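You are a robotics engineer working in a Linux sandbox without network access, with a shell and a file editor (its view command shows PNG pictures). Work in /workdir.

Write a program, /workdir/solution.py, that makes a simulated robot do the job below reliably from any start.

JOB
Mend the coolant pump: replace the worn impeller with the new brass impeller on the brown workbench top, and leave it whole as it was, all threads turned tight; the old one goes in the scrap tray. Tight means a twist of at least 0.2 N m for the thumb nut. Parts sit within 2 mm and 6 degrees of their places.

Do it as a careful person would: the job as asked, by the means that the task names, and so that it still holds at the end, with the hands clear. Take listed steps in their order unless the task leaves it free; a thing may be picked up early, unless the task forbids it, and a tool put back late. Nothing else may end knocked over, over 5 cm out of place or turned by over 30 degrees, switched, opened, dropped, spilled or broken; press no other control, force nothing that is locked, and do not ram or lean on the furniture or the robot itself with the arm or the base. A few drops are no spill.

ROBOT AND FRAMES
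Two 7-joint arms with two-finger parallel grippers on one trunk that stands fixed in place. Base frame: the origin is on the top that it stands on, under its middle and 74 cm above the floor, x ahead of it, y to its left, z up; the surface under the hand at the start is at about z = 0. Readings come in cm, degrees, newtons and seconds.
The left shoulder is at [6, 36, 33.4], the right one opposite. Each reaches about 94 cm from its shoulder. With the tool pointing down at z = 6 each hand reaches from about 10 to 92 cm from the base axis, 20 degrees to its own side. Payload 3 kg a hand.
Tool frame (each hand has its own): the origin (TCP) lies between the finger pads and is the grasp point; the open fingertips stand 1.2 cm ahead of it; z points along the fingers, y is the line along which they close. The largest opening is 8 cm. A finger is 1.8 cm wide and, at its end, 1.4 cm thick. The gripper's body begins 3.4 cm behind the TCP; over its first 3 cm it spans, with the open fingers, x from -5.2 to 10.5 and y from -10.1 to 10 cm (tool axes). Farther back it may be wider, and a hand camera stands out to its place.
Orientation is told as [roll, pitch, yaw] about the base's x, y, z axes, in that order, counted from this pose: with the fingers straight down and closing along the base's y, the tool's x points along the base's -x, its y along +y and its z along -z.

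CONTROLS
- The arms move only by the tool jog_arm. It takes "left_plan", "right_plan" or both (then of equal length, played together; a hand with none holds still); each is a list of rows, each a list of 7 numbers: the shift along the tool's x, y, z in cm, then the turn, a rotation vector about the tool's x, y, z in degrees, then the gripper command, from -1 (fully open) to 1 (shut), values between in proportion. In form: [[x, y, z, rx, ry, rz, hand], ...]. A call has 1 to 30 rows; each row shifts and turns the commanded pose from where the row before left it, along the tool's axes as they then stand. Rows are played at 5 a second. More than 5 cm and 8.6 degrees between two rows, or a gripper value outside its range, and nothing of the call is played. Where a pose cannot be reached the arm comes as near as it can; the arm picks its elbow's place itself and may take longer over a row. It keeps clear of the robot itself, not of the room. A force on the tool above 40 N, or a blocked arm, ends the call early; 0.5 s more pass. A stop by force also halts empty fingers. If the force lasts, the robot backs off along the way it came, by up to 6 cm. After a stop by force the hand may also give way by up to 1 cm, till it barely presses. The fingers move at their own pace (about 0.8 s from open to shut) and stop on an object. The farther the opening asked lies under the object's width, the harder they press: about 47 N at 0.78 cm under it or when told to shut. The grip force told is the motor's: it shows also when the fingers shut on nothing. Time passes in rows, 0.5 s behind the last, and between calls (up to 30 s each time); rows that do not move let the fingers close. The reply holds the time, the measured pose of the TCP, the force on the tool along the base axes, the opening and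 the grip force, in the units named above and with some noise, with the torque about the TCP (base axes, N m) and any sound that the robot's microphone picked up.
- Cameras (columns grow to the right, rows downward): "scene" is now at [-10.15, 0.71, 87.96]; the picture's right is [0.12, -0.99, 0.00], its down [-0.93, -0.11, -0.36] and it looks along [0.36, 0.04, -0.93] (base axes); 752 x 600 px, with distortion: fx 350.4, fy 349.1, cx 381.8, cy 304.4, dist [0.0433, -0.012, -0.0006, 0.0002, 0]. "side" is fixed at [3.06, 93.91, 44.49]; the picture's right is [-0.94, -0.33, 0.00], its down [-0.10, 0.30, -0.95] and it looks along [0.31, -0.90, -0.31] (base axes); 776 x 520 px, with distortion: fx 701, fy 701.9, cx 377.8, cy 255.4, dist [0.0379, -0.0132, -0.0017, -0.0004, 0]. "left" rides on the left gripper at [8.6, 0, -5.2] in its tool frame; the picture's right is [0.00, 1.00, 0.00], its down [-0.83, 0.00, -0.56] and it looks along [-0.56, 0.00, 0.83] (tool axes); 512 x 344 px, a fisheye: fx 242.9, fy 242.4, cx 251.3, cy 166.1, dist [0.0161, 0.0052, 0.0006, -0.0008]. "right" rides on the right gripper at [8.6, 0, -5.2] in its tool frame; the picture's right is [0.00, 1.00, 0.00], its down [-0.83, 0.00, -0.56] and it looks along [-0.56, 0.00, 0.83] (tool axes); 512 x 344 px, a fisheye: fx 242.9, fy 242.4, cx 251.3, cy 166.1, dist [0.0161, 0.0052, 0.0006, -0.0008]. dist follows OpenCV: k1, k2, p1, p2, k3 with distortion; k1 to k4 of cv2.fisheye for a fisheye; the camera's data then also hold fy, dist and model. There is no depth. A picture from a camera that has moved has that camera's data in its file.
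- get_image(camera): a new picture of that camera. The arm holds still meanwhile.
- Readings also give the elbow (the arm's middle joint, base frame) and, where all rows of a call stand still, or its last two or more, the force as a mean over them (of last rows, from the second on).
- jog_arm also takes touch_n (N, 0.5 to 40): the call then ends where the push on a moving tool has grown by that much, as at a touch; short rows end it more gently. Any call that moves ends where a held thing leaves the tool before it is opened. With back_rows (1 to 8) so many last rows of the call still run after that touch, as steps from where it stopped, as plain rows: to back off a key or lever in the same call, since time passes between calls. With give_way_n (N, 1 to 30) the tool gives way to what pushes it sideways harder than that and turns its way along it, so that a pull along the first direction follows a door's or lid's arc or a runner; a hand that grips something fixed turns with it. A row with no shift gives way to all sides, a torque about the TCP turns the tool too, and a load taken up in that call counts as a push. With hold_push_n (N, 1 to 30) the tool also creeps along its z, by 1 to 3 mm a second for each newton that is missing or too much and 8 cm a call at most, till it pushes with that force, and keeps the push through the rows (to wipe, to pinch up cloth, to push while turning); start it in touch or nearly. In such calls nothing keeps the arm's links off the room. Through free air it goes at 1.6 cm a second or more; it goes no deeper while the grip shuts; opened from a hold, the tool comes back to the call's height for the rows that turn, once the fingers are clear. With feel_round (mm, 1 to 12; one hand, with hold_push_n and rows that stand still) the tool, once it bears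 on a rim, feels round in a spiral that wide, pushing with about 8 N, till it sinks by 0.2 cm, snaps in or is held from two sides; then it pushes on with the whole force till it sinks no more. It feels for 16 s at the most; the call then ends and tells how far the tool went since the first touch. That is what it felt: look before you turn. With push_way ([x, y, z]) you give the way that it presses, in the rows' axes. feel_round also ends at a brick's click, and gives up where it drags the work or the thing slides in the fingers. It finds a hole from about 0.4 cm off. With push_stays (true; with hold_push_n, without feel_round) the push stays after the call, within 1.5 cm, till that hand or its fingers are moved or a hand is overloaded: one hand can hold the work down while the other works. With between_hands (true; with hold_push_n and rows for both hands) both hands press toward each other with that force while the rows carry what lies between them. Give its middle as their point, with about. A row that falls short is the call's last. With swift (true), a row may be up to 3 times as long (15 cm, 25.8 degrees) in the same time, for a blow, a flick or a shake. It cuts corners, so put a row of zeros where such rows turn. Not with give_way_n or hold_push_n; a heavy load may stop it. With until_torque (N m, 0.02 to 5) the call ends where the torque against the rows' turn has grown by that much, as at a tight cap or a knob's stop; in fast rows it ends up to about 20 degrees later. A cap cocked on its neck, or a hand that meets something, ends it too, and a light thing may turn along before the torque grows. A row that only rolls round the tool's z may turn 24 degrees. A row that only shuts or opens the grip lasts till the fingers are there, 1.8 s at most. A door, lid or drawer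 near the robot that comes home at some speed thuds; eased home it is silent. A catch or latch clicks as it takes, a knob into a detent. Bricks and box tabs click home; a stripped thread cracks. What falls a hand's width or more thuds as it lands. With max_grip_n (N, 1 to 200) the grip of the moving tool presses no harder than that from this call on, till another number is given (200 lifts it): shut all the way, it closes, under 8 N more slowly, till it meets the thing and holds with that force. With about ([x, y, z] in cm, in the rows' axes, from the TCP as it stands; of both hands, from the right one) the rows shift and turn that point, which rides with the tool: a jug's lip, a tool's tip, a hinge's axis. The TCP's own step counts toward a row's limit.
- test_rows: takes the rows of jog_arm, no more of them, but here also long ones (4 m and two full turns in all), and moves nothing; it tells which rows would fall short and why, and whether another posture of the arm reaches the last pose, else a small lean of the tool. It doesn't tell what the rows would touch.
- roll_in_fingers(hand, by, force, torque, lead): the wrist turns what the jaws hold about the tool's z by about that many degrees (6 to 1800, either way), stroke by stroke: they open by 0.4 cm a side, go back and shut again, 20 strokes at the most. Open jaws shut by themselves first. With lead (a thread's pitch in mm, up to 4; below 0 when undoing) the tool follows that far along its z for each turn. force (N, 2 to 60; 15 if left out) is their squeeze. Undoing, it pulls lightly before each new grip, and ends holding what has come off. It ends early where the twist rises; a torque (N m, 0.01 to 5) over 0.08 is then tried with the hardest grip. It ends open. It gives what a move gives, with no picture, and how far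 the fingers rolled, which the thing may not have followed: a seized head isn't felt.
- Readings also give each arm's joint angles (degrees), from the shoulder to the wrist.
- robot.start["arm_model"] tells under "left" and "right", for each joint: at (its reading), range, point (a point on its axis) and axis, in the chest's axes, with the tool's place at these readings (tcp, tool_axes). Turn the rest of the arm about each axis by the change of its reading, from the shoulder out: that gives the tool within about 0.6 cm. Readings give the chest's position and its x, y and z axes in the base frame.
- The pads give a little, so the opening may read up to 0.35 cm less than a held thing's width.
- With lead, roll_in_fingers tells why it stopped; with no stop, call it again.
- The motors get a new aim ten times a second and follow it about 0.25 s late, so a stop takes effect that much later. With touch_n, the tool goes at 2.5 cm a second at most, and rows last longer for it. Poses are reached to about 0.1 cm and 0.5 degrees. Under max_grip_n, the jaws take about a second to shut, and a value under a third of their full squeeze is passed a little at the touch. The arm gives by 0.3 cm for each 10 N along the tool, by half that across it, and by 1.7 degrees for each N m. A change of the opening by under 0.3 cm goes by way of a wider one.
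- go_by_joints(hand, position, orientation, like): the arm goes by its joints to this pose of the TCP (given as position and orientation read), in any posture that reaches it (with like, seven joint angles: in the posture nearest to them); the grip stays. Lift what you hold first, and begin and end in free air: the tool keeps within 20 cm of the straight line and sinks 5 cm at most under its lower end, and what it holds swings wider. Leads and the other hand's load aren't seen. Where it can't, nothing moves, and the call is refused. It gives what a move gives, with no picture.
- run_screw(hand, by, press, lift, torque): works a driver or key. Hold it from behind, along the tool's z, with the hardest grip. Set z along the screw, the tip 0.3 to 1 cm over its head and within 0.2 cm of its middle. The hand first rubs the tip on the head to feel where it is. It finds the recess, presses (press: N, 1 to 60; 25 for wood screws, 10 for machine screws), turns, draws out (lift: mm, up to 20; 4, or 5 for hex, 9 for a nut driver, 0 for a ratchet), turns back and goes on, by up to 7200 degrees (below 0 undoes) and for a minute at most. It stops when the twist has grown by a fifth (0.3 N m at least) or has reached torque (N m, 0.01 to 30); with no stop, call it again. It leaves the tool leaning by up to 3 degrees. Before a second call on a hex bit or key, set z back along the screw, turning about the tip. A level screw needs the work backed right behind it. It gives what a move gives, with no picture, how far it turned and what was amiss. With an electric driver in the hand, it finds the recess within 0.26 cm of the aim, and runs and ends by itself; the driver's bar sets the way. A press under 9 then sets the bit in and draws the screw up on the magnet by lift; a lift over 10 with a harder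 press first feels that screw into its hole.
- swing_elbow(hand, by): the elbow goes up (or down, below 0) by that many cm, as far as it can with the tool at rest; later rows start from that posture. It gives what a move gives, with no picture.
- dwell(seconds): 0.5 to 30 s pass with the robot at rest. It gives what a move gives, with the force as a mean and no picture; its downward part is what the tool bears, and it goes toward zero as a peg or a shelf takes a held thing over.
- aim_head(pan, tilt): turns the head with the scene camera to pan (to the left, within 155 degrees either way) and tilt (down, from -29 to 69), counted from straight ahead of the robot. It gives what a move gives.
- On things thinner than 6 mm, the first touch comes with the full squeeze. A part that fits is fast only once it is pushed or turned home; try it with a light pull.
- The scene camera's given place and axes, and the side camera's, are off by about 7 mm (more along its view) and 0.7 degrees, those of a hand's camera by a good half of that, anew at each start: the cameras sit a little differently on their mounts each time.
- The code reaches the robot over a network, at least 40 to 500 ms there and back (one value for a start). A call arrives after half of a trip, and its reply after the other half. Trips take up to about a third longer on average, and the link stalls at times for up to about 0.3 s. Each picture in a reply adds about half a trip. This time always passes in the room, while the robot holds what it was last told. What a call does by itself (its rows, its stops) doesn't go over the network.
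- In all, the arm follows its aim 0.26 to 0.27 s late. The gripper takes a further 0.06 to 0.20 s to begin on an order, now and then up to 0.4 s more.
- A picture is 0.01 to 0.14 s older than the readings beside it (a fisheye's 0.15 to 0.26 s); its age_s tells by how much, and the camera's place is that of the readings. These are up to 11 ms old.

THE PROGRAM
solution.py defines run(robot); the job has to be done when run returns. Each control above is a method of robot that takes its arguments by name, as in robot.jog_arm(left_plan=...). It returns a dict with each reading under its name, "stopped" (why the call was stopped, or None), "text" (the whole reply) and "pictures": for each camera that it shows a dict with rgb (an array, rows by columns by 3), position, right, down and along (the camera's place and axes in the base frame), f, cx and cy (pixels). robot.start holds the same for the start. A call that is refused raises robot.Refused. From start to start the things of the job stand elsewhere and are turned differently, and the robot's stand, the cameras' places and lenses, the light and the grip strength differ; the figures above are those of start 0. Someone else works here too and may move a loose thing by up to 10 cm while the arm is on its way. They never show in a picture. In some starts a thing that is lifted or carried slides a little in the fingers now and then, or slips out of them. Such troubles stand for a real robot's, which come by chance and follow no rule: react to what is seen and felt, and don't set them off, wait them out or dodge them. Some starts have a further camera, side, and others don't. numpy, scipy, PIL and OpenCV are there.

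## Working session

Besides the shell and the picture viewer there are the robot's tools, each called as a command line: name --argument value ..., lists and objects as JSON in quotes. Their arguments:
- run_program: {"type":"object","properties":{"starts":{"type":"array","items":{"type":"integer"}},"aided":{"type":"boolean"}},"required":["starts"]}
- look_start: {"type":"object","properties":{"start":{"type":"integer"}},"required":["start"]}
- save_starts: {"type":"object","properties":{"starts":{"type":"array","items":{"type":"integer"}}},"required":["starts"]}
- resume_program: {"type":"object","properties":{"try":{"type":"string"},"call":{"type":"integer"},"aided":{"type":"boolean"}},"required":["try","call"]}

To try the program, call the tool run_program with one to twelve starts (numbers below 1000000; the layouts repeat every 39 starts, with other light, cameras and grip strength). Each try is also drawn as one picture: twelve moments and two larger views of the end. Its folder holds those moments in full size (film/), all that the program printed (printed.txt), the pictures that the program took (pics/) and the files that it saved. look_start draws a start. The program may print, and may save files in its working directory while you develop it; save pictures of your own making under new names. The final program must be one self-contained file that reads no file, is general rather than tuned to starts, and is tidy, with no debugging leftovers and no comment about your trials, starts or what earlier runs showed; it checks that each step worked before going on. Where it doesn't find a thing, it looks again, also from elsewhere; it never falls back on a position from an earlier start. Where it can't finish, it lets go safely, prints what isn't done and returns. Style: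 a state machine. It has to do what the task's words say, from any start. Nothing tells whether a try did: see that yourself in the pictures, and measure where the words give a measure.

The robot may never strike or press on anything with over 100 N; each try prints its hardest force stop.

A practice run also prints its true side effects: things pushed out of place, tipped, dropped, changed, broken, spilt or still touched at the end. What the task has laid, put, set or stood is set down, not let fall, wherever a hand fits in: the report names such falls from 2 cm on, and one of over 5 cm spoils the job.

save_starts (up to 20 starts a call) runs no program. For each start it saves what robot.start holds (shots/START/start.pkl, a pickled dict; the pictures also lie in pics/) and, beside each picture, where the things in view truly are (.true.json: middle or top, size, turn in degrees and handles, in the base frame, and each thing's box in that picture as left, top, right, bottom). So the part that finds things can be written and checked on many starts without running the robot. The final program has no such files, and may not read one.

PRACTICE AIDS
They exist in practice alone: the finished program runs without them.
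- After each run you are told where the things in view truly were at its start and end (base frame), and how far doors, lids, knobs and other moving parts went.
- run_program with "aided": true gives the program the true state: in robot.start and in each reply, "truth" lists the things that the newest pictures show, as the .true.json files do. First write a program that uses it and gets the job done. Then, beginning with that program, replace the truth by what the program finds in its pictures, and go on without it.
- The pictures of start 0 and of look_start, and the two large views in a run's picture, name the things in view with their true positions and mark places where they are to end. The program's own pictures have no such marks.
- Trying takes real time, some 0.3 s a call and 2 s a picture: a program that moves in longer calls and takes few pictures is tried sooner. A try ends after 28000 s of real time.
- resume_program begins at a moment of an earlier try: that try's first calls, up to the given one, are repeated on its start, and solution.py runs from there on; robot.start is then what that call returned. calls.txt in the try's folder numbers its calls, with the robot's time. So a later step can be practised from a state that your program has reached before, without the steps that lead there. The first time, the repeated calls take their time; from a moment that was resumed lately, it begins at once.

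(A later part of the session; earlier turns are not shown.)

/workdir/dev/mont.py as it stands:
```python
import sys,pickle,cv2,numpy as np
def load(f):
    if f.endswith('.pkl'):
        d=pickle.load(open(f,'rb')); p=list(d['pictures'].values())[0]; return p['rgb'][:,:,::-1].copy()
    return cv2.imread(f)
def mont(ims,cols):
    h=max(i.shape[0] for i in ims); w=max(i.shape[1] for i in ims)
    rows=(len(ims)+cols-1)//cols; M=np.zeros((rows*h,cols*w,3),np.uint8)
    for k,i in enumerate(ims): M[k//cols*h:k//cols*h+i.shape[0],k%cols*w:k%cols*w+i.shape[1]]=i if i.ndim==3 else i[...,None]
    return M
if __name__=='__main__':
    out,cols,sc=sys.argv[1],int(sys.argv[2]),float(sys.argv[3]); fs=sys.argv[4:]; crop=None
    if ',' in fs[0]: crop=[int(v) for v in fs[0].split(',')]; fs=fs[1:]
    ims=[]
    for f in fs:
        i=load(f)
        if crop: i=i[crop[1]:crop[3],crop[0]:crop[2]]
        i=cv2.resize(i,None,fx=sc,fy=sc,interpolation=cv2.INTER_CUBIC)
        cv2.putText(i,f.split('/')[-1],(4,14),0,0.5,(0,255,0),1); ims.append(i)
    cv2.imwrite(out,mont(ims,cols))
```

run_program --starts '[13,29,10,7]' --aided true

```text
start 13: the program ran to its end; ended at 138 s after 130 calls; force stops 0; side effects: none; picture: runs/016_start13/film.png
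truly, at the start (base frame, cm): brass impeller middle [9.9, 0.1, 0.9], turned 84.0 degrees; stage chamber middle [22.5, -20.0, 3.5], turned -90.0 degrees; stage chamber middle [22.5, -20.0, 5.6], turned -90.0 degrees; suction cover middle [22.5, -20.0, 7.9], turned -90.0 degrees; thumb nut middle [22.5, -14.8, 8.7], turned -90.0 degrees; thumb nut middle [22.5, -25.2, 8.7], turned -90.0 degrees; scrap top [24.6, -38.9, 0.4], turned -79.0 degrees; pump leaflet middle [55.6, -16.4, 13.3], turned -104.0 degrees; scrap tray middle [24.6, -38.9, 1.5], turned -79.0 degrees; electric motor middle [59.5, -54.8, 5.6], turned -110.0 degrees; water pump pliers middle [62.9, 29.9, 0.8], turned -98.0 degrees
truly, at the end (base frame, cm): brass impeller middle [9.9, 0.1, 0.9], turned 84.0 degrees; stage chamber middle [22.5, -20.0, 3.4], turned -90.0 degrees; stage chamber middle [22.5, -20.0, 5.6], turned -90.0 degrees; suction cover middle [22.5, -20.0, 7.9], turned -90.0 degrees; thumb nut middle [22.5, -14.8, 8.7], turned -124.0 degrees; thumb nut middle [22.5, -25.2, 8.7], turned -90.0 degrees; scrap top [24.6, -38.9, 0.4], turned -79.0 degrees; scrap tray middle [24.6, -38.9, 1.5], turned -79.0 degrees; pump leaflet middle [55.6, -16.4, 13.3], turned -104.0 degrees
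ap 3.54 0.0 q7 -11.2 
shut | t 48.4 p [ 22.51 -14.81   9.66] o [0.0, 0.0, -90.1] F [-0.75, 0.12, -0.16] T [0.01, 0.02, 0.01] gap 2.61 46.6 q7 -11.2 
undo | t 51.5 p [ 22.52 -14.81   9.67] o [-0.1, 0.0, -70.2] F [-0.4, 0.6, -0.5] T [0.02, -0.02, -0.04] gap 2.61 47.1 q7 6.8 
    nut [-70.0] orig -90.0
undo | t 53.4 p [ 22.52 -14.8    9.68] o [-0.1, 0.0, -19.8] F [-0.4, 1.3, 0.4] T [0.02, -0.04, 0.04] gap 2.61 47.6 q7 52.9 
    nut [-20.0] orig -90.0
tight 0.1 | t 62.6 p [ 22.51 -14.81   9.66] o [-0.1, 0.0, -80.0] F [2.5, -1.0, -0.3] T [0.02, 0.0, 0.05] gap 2.62 47.4 q7 -2.2 
    nut [-80.0] orig -90.0
tight 0.15 | t 70.3 p [ 22.51 -14.77   9.65] o [-0.1, 0.0, -98.5] F [0.7, -1.4, 0.4] T [0.02, 0.01, -0.13] gap 2.6 46.7 q7 -19.0 STOP stopped in row 10 (left hand): the torque grew by the amount asked; the commanded pose is 
    nut [-98.0] orig -90.0
tight 0.2 | t 74.9 p [ 22.51 -14.77   9.64] o [-0.2, 0.0, -104.4] F [0.3, 0.4, -0.2] T [-0.02, -0.02, -0.09] gap 2.59 46.9 q7 -24.3 STOP stopped in row 4 (left hand): the torque grew by the amount asked; the commanded pose is n
    nut [-104.0] orig -90.0
tight 0.25 | t 79.2 p [ 22.51 -14.77   9.63] o [-0.2, 0.0, -110.0] F [0.2, 0.3, 0.8] T [-0.04, 0.06, -0.02] gap 2.57 47.4 q7 -29.3 STOP stopped in row 4 (left hand): the torque grew by the amount asked; the commanded pose is n
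    nut [-110.0] orig -90.0
tight 0.3 | t 83.5 p [ 22.52 -14.77   9.63] o [-0.2, 0.0, -115.8] F [-0.1, -0.1, -0.1] T [-0.05, 0.08, -0.11] gap 2.6 46.7 q7 -34.5 STOP stopped in row 4 (left hand): the torque grew by the amount asked; the commanded pose is n
    nut [-115.0] orig -90.0
tight 0.4 | t 92.2 p [ 22.49 -14.8    9.62] o [0.0, 0.1, -145.3] F [0.6, -1.3, 0.2] T [0.07, -0.02, -0.13] gap 2.58 46.7 q7 -60.4 STOP stopped in row 16 (left hand): the torque grew by the amount asked; the commanded pose is 
    nut [-124.0] orig -90.0
go [ 22.5  -14.8    9.65] -90 | t 95.8 p [ 22.48 -14.79   9.54] o [-0.2, -0.1, -89.8] F [-0.1, -0.3, 0.8] T [0.03, -0.04, -0.01] gap 3.58 0.0 q7 -10.4 
    nut [-56.0] orig -90.0
roll_in_fingers | t 112.3 p [ 22.53 -14.7    9.63] o [-0.2, 0.1, 69.9] F [0.3, -0.12, 0.29] T [0.02, 0.0, -0.02] gap 4.14 0.1 q7 -184.3 
, tilt: [-20.0, 65.0]
fingers rolled: 200.0
strokes: 2
    nut [-110.0] orig -90.0
roll_in_fingers | t 136.2 p [ 22.49 -14.75   9.67] o [-0.1, 0.5, 90.6] F [0.07, -0.08, -0.11] T [0.01, 0.02, 0.0] gap 4.09 0.0 q7 -165.0 
, tilt: [-20.0, 65.0]
fingers rolled: 100.0
strokes: 2
    nut [-124.0] orig -90.0

start 29: the program ran to its end; ended at 133 s after 70 calls; force stops 0; side effects: none; picture: runs/016_start29/film.png
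truly, at the start (base frame, cm): brass impeller middle [16.0, -8.8, 0.9], turned 82.0 degrees; stage chamber middle [22.5, -25.0, 3.5], turned -90.0 degrees; stage chamber middle [22.5, -25.0, 5.6], turned -90.0 degrees; suction cover middle [22.5, -25.0, 7.9], turned -90.0 degrees; thumb nut middle [22.5, -19.8, 8.7], turned -90.0 degrees; thumb nut middle [22.5, -30.2, 8.7], turned -90.0 degrees; scrap top [33.2, -56.2, 0.4], turned -79.0 degrees; pump leaflet middle [55.1, -20.5, 13.3], turned -91.0 degrees; scrap tray middle [33.2, -56.2, 1.5], turned -79.0 degrees; electric motor middle [59.5, -59.8, 5.6], turned -110.0 degrees
truly, at the end (base frame, cm): brass impeller middle [16.0, -8.8, 0.9], turned 82.0 degrees; stage chamber middle [22.5, -25.0, 3.4], turned -90.0 degrees; stage chamber middle [22.5, -25.0, 5.6], turned -90.0 degrees; suction cover middle [22.5, -25.0, 7.9], turned -90.0 degrees; thumb nut middle [22.5, -19.8, 8.7], turned -122.0 degrees; thumb nut middle [22.5, -30.2, 8.7], turned -90.0 degrees; scrap top [33.2, -56.2, 0.4], turned -79.0 degrees; pump leaflet middle [55.1, -20.5, 13.3], turned -91.0 degrees; scrap tray middle [33.2, -56.2, 1.5], turned -79.0 degrees
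p 3.59 0.1 q7 -15.8 
shut | t 41.8 p [ 22.49 -19.68   9.69] o [0.0, 0.2, -89.9] F [-0.93, 0.14, -0.05] T [0.03, -0.02, -0.04] gap 2.59 46.4 q7 -15.8 
undo | t 44.9 p [ 22.47 -19.68   9.7 ] o [0.0, 0.2, -70.2] F [-2.7, 5.1, 4.1] T [0.0, -0.03, -0.04] gap 2.59 45.9 q7 2.1 
    nut [-70.0] orig -90.0
undo | t 46.9 p [ 22.4  -19.75   9.71] o [0.0, 0.2, -20.1] F [-3.7, 1.2, 2.0] T [0.02, -0.05, 0.02] gap 2.59 46.4 q7 46.5 
    nut [-20.0] orig -90.0
tight 0.1 | t 57.6 p [ 22.47 -19.71   9.68] o [-0.1, 0.2, -79.9] F [-3.7, 1.6, 0.4] T [-0.03, -0.02, 0.08] gap 2.61 46.1 q7 -6.4 
    nut [-80.0] orig -90.0
tight 0.15 | t 64.8 p [ 22.52 -19.76   9.68] o [0.0, 0.1, -96.5] F [-0.2, 0.2, -0.7] T [0.0, -0.05, -0.08] gap 2.6 46.0 q7 -21.1 STOP stopped in row 9 (left hand): the torque grew by the amount asked; the commanded pose is n
    nut [-96.0] orig -90.0
tight 0.2 | t 70.3 p [ 22.52 -19.76   9.67] o [-0.1, 0.0, -104.1] F [-0.6, 0.3, 0.3] T [0.03, -0.01, -0.13] gap 2.59 45.9 q7 -27.8 STOP stopped in row 5 (left hand): the torque grew by the amount asked; the commanded pose is n
    nut [-104.0] orig -90.0
tight 0.25 | t 75.9 p [ 22.53 -19.76   9.66] o [-0.1, 0.0, -110.5] F [0.2, 1.9, 1.0] T [0.03, -0.01, -0.22] gap 2.62 46.1 q7 -33.5 STOP stopped in row 4 (left hand): the torque grew by the amount asked; the commanded pose is n
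    nut [-110.0] orig -90.0
tight 0.3 | t 80.2 p [ 22.54 -19.75   9.65] o [-0.1, 0.1, -115.1] F [0.0, -1.4, 0.5] T [-0.02, -0.1, -0.19] gap 2.63 45.9 q7 -37.5 STOP stopped in row 4 (left hand): the torque grew by the amount asked; the commanded pose is n
    nut [-115.0] orig -90.0
tight 0.4 | t 86.6 p [ 22.55 -19.71   9.61] o [-0.1, 0.1, -127.5] F [-0.8, -1.0, -0.4] T [-0.12, -0.18, -0.13] gap 2.57 45.9 q7 -48.4 STOP stopped in row 8 (left hand): the torque grew by the amount asked; the commanded pose is n
    nut [-123.0] orig -90.0
go [ 22.5  -19.8    9.65] -90 | t 89.9 p [ 22.47 -19.82   9.65] o [0.0, -0.1, -89.5] F [-0.3, 0.8, 0.1] T [0.03, -0.01, 0.03] gap 3.58 0.0 q7 -13.9 
    nut [-55.0] orig -90.0
roll_in_fingers | t 107.3 p [ 22.54 -19.89   9.64] o [-0.2, 0.0, 70.1] F [0.08, 0.08, 0.39] T [-0.01, 0.04, -0.01] gap 4.14 0.0 q7 -185.6 
, tilt: [-20.0, 65.0]
fingers rolled: 200.0
strokes: 2
    nut [-109.0] orig -90.0
roll_in_fingers | t 131.7 p [ 22.49 -19.82   9.63] o [-0.1, 0.2, 90.7] F [0.03, -0.05, 0.07] T [0.01, 0.04, 0.01] gap 4.13 0.1 q7 -166.2 
, tilt: [-20.0, 65.0]
fingers rolled: 100.0
strokes: 2
    nut [-122.0] orig -90.0

start 10: the program ran to its end; ended at 150 s after 130 calls; force stops 0; side effects: none; picture: runs/016_start10/film.png
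truly, at the start (base frame, cm): brass impeller middle [10.6, -5.3, 0.9], turned -42.0 degrees; stage chamber middle [30.1, -19.4, 3.5], turned -45.0 degrees; stage chamber middle [30.1, -19.4, 5.6], turned -45.0 degrees; suction cover middle [30.1, -19.4, 7.9], turned -45.0 degrees; thumb nut middle [26.4, -15.8, 8.7], turned -45.0 degrees; thumb nut middle [33.7, -23.1, 8.7], turned -45.0 degrees; scrap top [43.1, -37.7, 0.4], turned -17.0 degrees; pump leaflet middle [43.7, 5.5, 13.3], turned -28.0 degrees; electric motor middle [80.8, -17.9, 5.6], turned -65.0 degrees; scrap tray middle [43.1, -37.7, 1.5], turned -17.0 degrees
truly, at the end (base frame, cm): brass impeller middle [10.6, -5.3, 0.9], turned -42.0 degrees; stage chamber middle [30.1, -19.4, 3.4], turned -45.0 degrees; stage chamber middle [30.1, -19.4, 5.6], turned -45.0 degrees; suction cover middle [30.0, -19.4, 7.9], turned -45.0 degrees; thumb nut middle [26.4, -15.8, 8.7], turned -85.0 degrees; thumb nut middle [33.7, -23.1, 8.7], turned -45.0 degrees; scrap top [43.1, -37.7, 0.4], turned -17.0 degrees; pump leaflet middle [43.7, 5.5, 13.3], turned -28.0 degrees; scrap tray middle [43.1, -37.7, 1.5], turned -17.0 degrees
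-0.3] T [-0.01, 0.03, 0.04] gap 3.61 0.0 q7 26.5 
shut | t 60.8 p [ 26.18 -15.57   9.72] o [-0.1, -0.1, -45.1] F [0.08, 0.1, 0.15] T [0.02, 0.01, 0.04] gap 2.64 39.4 q7 26.5 
undo | t 64.0 p [ 26.15 -15.67   9.71] o [-0.1, 0.0, -25.3] F [-5.6, 1.7, 2.8] T [0.01, 0.01, -0.04] gap 2.64 39.3 q7 44.5 
    nut [-25.0] orig -45.0
undo | t 66.3 p [ 26.15 -15.85   9.72] o [-0.1, 0.1, 24.7] F [-5.7, -6.5, 0.6] T [0.05, 0.01, 0.03] gap 2.64 38.6 q7 90.0 
    nut [25.0] orig -45.0
tight 0.1 | t 77.8 p [ 26.16 -15.64   9.71] o [0.1, 0.4, -35.1] F [-6.2, 4.5, 1.6] T [-0.03, 0.0, 0.02] gap 2.62 39.0 q7 36.2 
    nut [-35.0] orig -45.0
tight 0.15 | t 86.2 p [ 26.22 -15.58   9.69] o [0.0, 0.2, -53.1] F [0.7, -0.2, 0.1] T [0.01, 0.02, -0.12] gap 2.61 39.0 q7 20.0 STOP stopped in row 10 (left hand): the torque grew by the amount asked; the commanded pose is 
    nut [-52.0] orig -45.0
tight 0.2 | t 92.0 p [ 26.25 -15.56   9.68] o [0.0, 0.3, -60.2] F [0.3, 0.1, 1.6] T [0.03, -0.01, -0.1] gap 2.6 39.1 q7 13.7 STOP stopped in row 5 (left hand): the torque grew by the amount asked; the commanded pose is n
    nut [-59.0] orig -45.0
tight 0.25 | t 97.2 p [ 26.27 -15.55   9.67] o [0.0, 0.3, -66.3] F [0.1, 0.6, 0.0] T [-0.08, 0.19, -0.01] gap 2.62 38.9 q7 8.2 STOP stopped in row 4 (left hand): the torque grew by the amount asked; the commanded pose is n
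    nut [-65.0] orig -45.0
tight 0.3 | t 102.1 p [ 26.29 -15.53   9.67] o [0.0, 0.3, -70.8] F [0.3, 1.0, 0.3] T [-0.06, 0.03, -0.16] gap 2.6 39.2 q7 4.1 STOP stopped in row 4 (left hand): the torque grew by the amount asked; the commanded pose is n
    nut [-70.0] orig -45.0
tight 0.4 | t 111.2 p [ 26.42 -15.58   9.66] o [0.1, 0.3, -100.8] F [0.0, 0.4, -0.6] T [-0.03, -0.16, -0.16] gap 2.59 39.1 q7 -22.4 STOP stopped in row 17 (left hand): the torque grew by the amount asked; the commanded pose is 
    nut [-79.0] orig -45.0
go [ 26.42 -15.72   9.65] -45 | t 115.1 p [ 26.46 -15.64   9.73] o [-0.1, 0.2, -44.6] F [-0.2, 0.6, 1.0] T [0.01, -0.03, 0.01] gap 3.57 0.0 q7 27.9 
    nut [-11.0] orig -45.0
roll_in_fingers | t 133.3 p [ 26.3  -15.77   9.66] o [-0.1, -0.1, 115.1] F [-0.09, 0.63, 0.19] T [0.02, -0.03, -0.01] gap 4.13 0.1 q7 -146.8 
, tilt: [-20.1, 65.1]
fingers rolled: 200.0
strokes: 2
    nut [-69.0] orig -45.0
roll_in_fingers | t 148.5 p [ 26.39 -15.72   9.7 ] o [0.0, 0.1, 75.3] F [-0.09, -0.1, 0.14] T [0.01, 0.02, 0.0] gap 4.11 0.0 q7 -182.9 
, tilt: [-20.1, 65.1]
fingers rolled: 100.0
strokes: 2
    nut [-85.0] orig -45.0

start 7: the program ran to its end; ended at 125 s after 69 calls; force stops 0; side effects: none; picture: runs/016_start7/film.png
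truly, at the start (base frame, cm): brass impeller middle [9.7, -12.1, 0.9], turned 138.0 degrees; stage chamber middle [22.5, -10.0, 3.5], turned -90.0 degrees; stage chamber middle [22.5, -10.0, 5.6], turned -90.0 degrees; suction cover middle [22.5, -10.0, 7.9], turned -90.0 degrees; thumb nut middle [22.5, -4.8, 8.7], turned -90.0 degrees; thumb nut middle [22.5, -15.2, 8.7], turned -90.0 degrees; scrap top [26.9, -37.5, 0.4], turned -72.0 degrees; pump leaflet middle [56.8, -1.4, 13.3], turned -78.0 degrees; scrap tray middle [26.9, -37.5, 1.5], turned -72.0 degrees; electric motor middle [59.5, -44.8, 5.6], turned -110.0 degrees
truly, at the end (base frame, cm): brass impeller middle [9.7, -12.1, 0.9], turned 138.0 degrees; stage chamber middle [22.5, -10.0, 3.4], turned -90.0 degrees; stage chamber middle [22.5, -10.0, 5.6], turned -90.0 degrees; suction cover middle [22.5, -10.0, 7.9], turned -90.0 degrees; thumb nut middle [22.5, -4.8, 8.7], turned -124.0 degrees; thumb nut middle [22.5, -15.2, 8.7], turned -90.0 degrees; scrap top [26.9, -37.5, 0.4], turned -72.0 degrees; pump leaflet middle [56.8, -1.4, 13.3], turned -78.0 degrees; scrap tray middle [26.9, -37.5, 1.5], turned -72.0 degrees
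 -90.1] F [0.2, 0.4, -0.6] T [0.0, 0.0, -0.04] gap 3.6 0.0 q7 -20.7 
shut | t 36.3 p [22.52 -4.69  9.74] o [0.0, 0.0, -90.2] F [-2.67, 0.23, 0.54] T [0.01, 0.06, -0.04] gap 2.62 47.9 q7 -20.8 
undo | t 39.8 p [22.48 -4.7   9.75] o [0.0, 0.1, -70.2] F [-0.1, 1.5, 2.9] T [0.02, -0.03, -0.08] gap 2.62 47.7 q7 -1.3 
    nut [-70.0] orig -90.0
undo | t 41.7 p [22.4  -4.76  9.75] o [0.0, 0.1, -20.2] F [-6.1, 3.2, 5.0] T [-0.04, 0.01, 0.0] gap 2.62 48.1 q7 46.7 
    nut [-20.0] orig -90.0
tight 0.1 | t 51.4 p [22.5  -4.71  9.73] o [-0.1, 0.3, -79.9] F [-2.1, 5.3, 4.0] T [-0.02, -0.05, 0.08] gap 2.6 47.4 q7 -10.0 
    nut [-80.0] orig -90.0
tight 0.15 | t 59.1 p [22.53 -4.71  9.72] o [-0.1, 0.2, -97.8] F [0.2, 1.8, 0.5] T [-0.02, -0.03, -0.12] gap 2.61 47.9 q7 -26.8 STOP stopped in row 10 (left hand): the torque grew by the amount asked; the commanded pose is 
    nut [-97.0] orig -90.0
tight 0.2 | t 65.5 p [22.54 -4.7   9.73] o [0.0, 0.2, -110.4] F [0.4, 0.0, -0.2] T [0.04, 0.01, -0.03] gap 2.58 47.5 q7 -38.6 STOP stopped in row 8 (left hand): the torque grew by the amount asked; the commanded pose is n
    nut [-110.0] orig -90.0
tight 0.25 | t 69.1 p [22.54 -4.7   9.73] o [0.0, 0.2, -111.9] F [0.5, -0.3, -1.1] T [-0.05, -0.01, -0.13] gap 2.61 48.0 q7 -40.0 STOP stopped in row 3 (left hand): the torque grew by the amount asked; the commanded pose is n
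    nut [-111.0] orig -90.0
tight 0.3 | t 73.1 p [22.55 -4.71  9.72] o [0.0, 0.2, -115.9] F [-0.6, -1.4, 1.2] T [0.07, 0.0, -0.18] gap 2.59 48.4 q7 -43.6 STOP stopped in row 3 (left hand): the torque grew by the amount asked; the commanded pose is n
    nut [-115.0] orig -90.0
tight 0.4 | t 78.8 p [22.57 -4.71  9.72] o [0.0, 0.1, -127.6] F [0.0, 0.0, 1.0] T [-0.05, 0.02, -0.19] gap 2.61 47.6 q7 -54.9 STOP stopped in row 8 (left hand): the torque grew by the amount asked; the commanded pose is n
    nut [-123.0] orig -90.0
go [22.5  -4.8   9.65] -90 | t 82.0 p [22.6  -4.68  9.67] o [0.0, 0.0, -89.9] F [-0.3, 0.5, -0.7] T [-0.02, 0.0, -0.01] gap 3.62 0.1 q7 -19.0 
    nut [-55.0] orig -90.0
roll_in_fingers | t 99.4 p [22.51 -4.71  9.67] o [-0.2, 0.0, 70.1] F [0.01, 0.11, 0.61] T [-0.02, 0.01, 0.0] gap 4.14 0.0 q7 -192.0 
, tilt: [-20.1, 65.0]
fingers rolled: 200.0
strokes: 2
    nut [-109.0] orig -90.0
roll_in_fingers | t 123.3 p [22.5  -4.82  9.65] o [0.0, 0.3, 91.0] F [-0.35, -0.07, -0.05] T [0.0, 0.01, -0.02] gap 4.1 0.0 q7 -171.6 
, tilt: [-20.1, 65.0]
fingers rolled: 100.0
strokes: 2
    nut [-124.0] orig -90.0
```

```bash
cd /workdir; for s in 29 13 10 7; do echo == $s; grep -v '^TEST\|^go' runs/016_start$s/printed.txt | cut -c1-230 | sed -e 's/| t.* o \[/ o [/' | awk -v s=$s 's==29||/RANGE|nut|SHORT/'; done
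```

```text
== 29
joints dt 2.9  o [-0.2, -0.1, -146.2] F [-0.6, 0.3, -0.5] T [0.0, -0.02, -0.01] gap 8.02 0.0 q7 2.8 
      elbow [3.19, -35.68, 65.73] [-127.2, -11.4, -16.9, 106.1, -3.5, 84.7, 2.8]
joints dt 1.6  o [0.0, 0.0, -90.0] F [-0.4, -0.3, 0.1] T [-0.03, -0.02, -0.01] gap 8.01 0.0 q7 -15.1 
      elbow [9.87, 21.34, 62.11] [74.5, 13.0, 0.5, 88.7, -0.1, 78.4, -15.1]
RANGE near 1 2 (row 24:  the robot's body; short by 0.0 cm and 8.0 degrees; another posture of the arm reaches the last pose)
RANGE near -1 2 ok
RANGE far 1 2 (row 2:  the robot's body; short by 2.9 cm and 0.0 degrees; NCP; it does with the tool turned by [-27.0, 13.0, 0.0] degrees about the base axes)
RANGE far -1 2 (row 2:  the robot's body; short by 2.9 cm and 0.0 degrees; NCP; it does with the tool turned by [-14.0, 5.0, 0.0] degrees about the base axes)
RANGE c8 1 2 (row 4:  the robot's body; short by 0.0 cm and 7.0 degrees; NCP; it does with the tool turned by [-14.0, 6.0, 0.0] degrees about the base axes)
RANGE c8 -1 2 (row 18:  the robot's body; short by 0.0 cm and 6.0 degrees; another posture of the arm reaches the last pose)
RANGE c4 1 3 (row 5:  the robot's body; short by 0.0 cm and 6.0 degrees; NCP; it does with the tool turned by [-14.0, 6.0, 0.0] degrees about the base axes)
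RANGE c4 -1 3 (row 19:  the robot's body; short by 0.0 cm and 6.0 degrees; another posture of the arm reaches the last pose)
shut  o [0.0, 0.2, -89.9] F [-0.93, 0.14, -0.05] T [0.03, -0.02, -0.04] gap 2.59 46.4 q7 -15.8 
undo  o [0.0, 0.2, -70.2] F [-2.7, 5.1, 4.1] T [0.0, -0.03, -0.04] gap 2.59 45.9 q7 2.1 
    nut [-70.0] orig -90.0
undo  o [0.0, 0.2, -20.1] F [-3.7, 1.2, 2.0] T [0.02, -0.05, 0.02] gap 2.59 46.4 q7 46.5 
    nut [-20.0] orig -90.0
tight 0.1  o [-0.1, 0.2, -79.9] F [-3.7, 1.6, 0.4] T [-0.03, -0.02, 0.08] gap 2.61 46.1 q7 -6.4 
    nut [-80.0] orig -90.0
tight 0.15  o [0.0, 0.1, -96.5] F [-0.2, 0.2, -0.7] T [0.0, -0.05, -0.08] gap 2.6 46.0 q7 -21.1 STOP stopped in row 9 (left hand): the torque grew by the amount asked; the commanded pose is n
    nut [-96.0] orig -90.0
tight 0.2  o [-0.1, 0.0, -104.1] F [-0.6, 0.3, 0.3] T [0.03, -0.01, -0.13] gap 2.59 45.9 q7 -27.8 STOP stopped in row 5 (left hand): the torque grew by the amount asked; the commanded pose is n
    nut [-104.0] orig -90.0
tight 0.25  o [-0.1, 0.0, -110.5] F [0.2, 1.9, 1.0] T [0.03, -0.01, -0.22] gap 2.62 46.1 q7 -33.5 STOP stopped in row 4 (left hand): the torque grew by the amount asked; the commanded pose is n
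    nut [-110.0] orig -90.0
tight 0.3  o [-0.1, 0.1, -115.1] F [0.0, -1.4, 0.5] T [-0.02, -0.1, -0.19] gap 2.63 45.9 q7 -37.5 STOP stopped in row 4 (left hand): the torque grew by the amount asked; the commanded pose is n
    nut [-115.0] orig -90.0
tight 0.4  o [-0.1, 0.1, -127.5] F [-0.8, -1.0, -0.4] T [-0.12, -0.18, -0.13] gap 2.57 45.9 q7 -48.4 STOP stopped in row 8 (left hand): the torque grew by the amount asked; the commanded pose is n
    nut [-123.0] orig -90.0
    nut [-55.0] orig -90.0
roll_in_fingers  o [-0.2, 0.0, 70.1] F [0.08, 0.08, 0.39] T [-0.01, 0.04, -0.01] gap 4.14 0.0 q7 -185.6 
, tilt: [-20.0, 65.0]
fingers rolled: 200.0
strokes: 2
    nut [-109.0] orig -90.0
roll_in_fingers  o [-0.1, 0.2, 90.7] F [0.03, -0.05, 0.07] T [0.01, 0.04, 0.01] gap 4.13 0.1 q7 -166.2 
, tilt: [-20.0, 65.0]
fingers rolled: 100.0
strokes: 2
    nut [-122.0] orig -90.0
== 13
RANGE near 1 2 (row 24:  the robot's body; short by 0.0 cm and 4.0 degrees; another posture of the arm reaches the last pose)
RANGE near -1 2 ok
RANGE far 1 2 (row 4:  the robot's body; short by 0.0 cm and 8.0 degrees; NCP; it does with the tool turned by [-14.0, 6.0, 0.0] degrees about the base axes)
RANGE far -1 2 (row 18:  the robot's body; short by 0.0 cm and 6.0 degrees; another posture of the arm reaches the last pose)
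RANGE c8 1 2 (row 24:  the robot's body; short by 0.0 cm and 8.0 degrees; another posture of the arm reaches the last pose)
RANGE c8 -1 2 ok
RANGE c4 1 3 (row 25:  the robot's body; short by 0.1 cm and 7.0 degrees; another posture of the arm reaches the last pose)
RANGE c4 -1 3 ok
    nut [-70.0] orig -90.0
    nut [-20.0] orig -90.0
    nut [-80.0] orig -90.0
    nut [-98.0] orig -90.0
    nut [-104.0] orig -90.0
    nut [-110.0] orig -90.0
    nut [-115.0] orig -90.0
    nut [-124.0] orig -90.0
    nut [-56.0] orig -90.0
    nut [-110.0] orig -90.0
    nut [-124.0] orig -90.0
== 10
RANGE near 1 2 (row 19:  the robot's body; short by 0.0 cm and 4.0 degrees; another posture of the arm reaches the last pose)
RANGE near -1 2 ok
RANGE far 1 2 (row 19:  the robot's body; short by 0.0 cm and 7.0 degrees; another posture of the arm reaches the last pose)
RANGE far -1 2 ok
RANGE c8 1 2 (row 19:  the robot's body; short by 0.0 cm and 5.0 degrees; another posture of the arm reaches the last pose)
RANGE c8 -1 2 ok
RANGE c4 1 3 (row 20:  the robot's body; short by 0.0 cm and 5.0 degrees; another posture of the arm reaches the last pose)
RANGE c4 -1 3 ok
    nut [-25.0] orig -45.0
    nut [25.0] orig -45.0
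    nut [-35.0] orig -45.0
    nut [-52.0] orig -45.0
    nut [-59.0] orig -45.0
    nut [-65.0] orig -45.0
    nut [-70.0] orig -45.0
    nut [-79.0] orig -45.0
    nut [-11.0] orig -45.0
    nut [-69.0] orig -45.0
    nut [-85.0] orig -45.0
== 7
RANGE near 1 2 (row 26:  the robot's body; short by 0.0 cm and 5.0 degrees; another posture of the arm reaches the last pose)
RANGE near -1 2 ok
RANGE far 1 2 (row 24:  the robot's body; short by 0.0 cm and 4.0 degrees; another posture of the arm reaches the last pose)
RANGE far -1 2 ok
RANGE c8 1 2 (row 25:  the robot's body; short by 0.0 cm and 5.0 degrees; another posture of the arm reaches the last pose)
RANGE c8 -1 2 ok
RANGE c4 1 3 (row 26:  the robot's body; short by 0.0 cm and 3.0 degrees; another posture of the arm reaches the last pose)
RANGE c4 -1 3 ok
    nut [-70.0] orig -90.0
    nut [-20.0] orig -90.0
    nut [-80.0] orig -90.0
    nut [-97.0] orig -90.0
    nut [-110.0] orig -90.0
    nut [-111.0] orig -90.0
    nut [-115.0] orig -90.0
    nut [-123.0] orig -90.0
    nut [-55.0] orig -90.0
    nut [-109.0] orig -90.0
    nut [-124.0] orig -90.0
```

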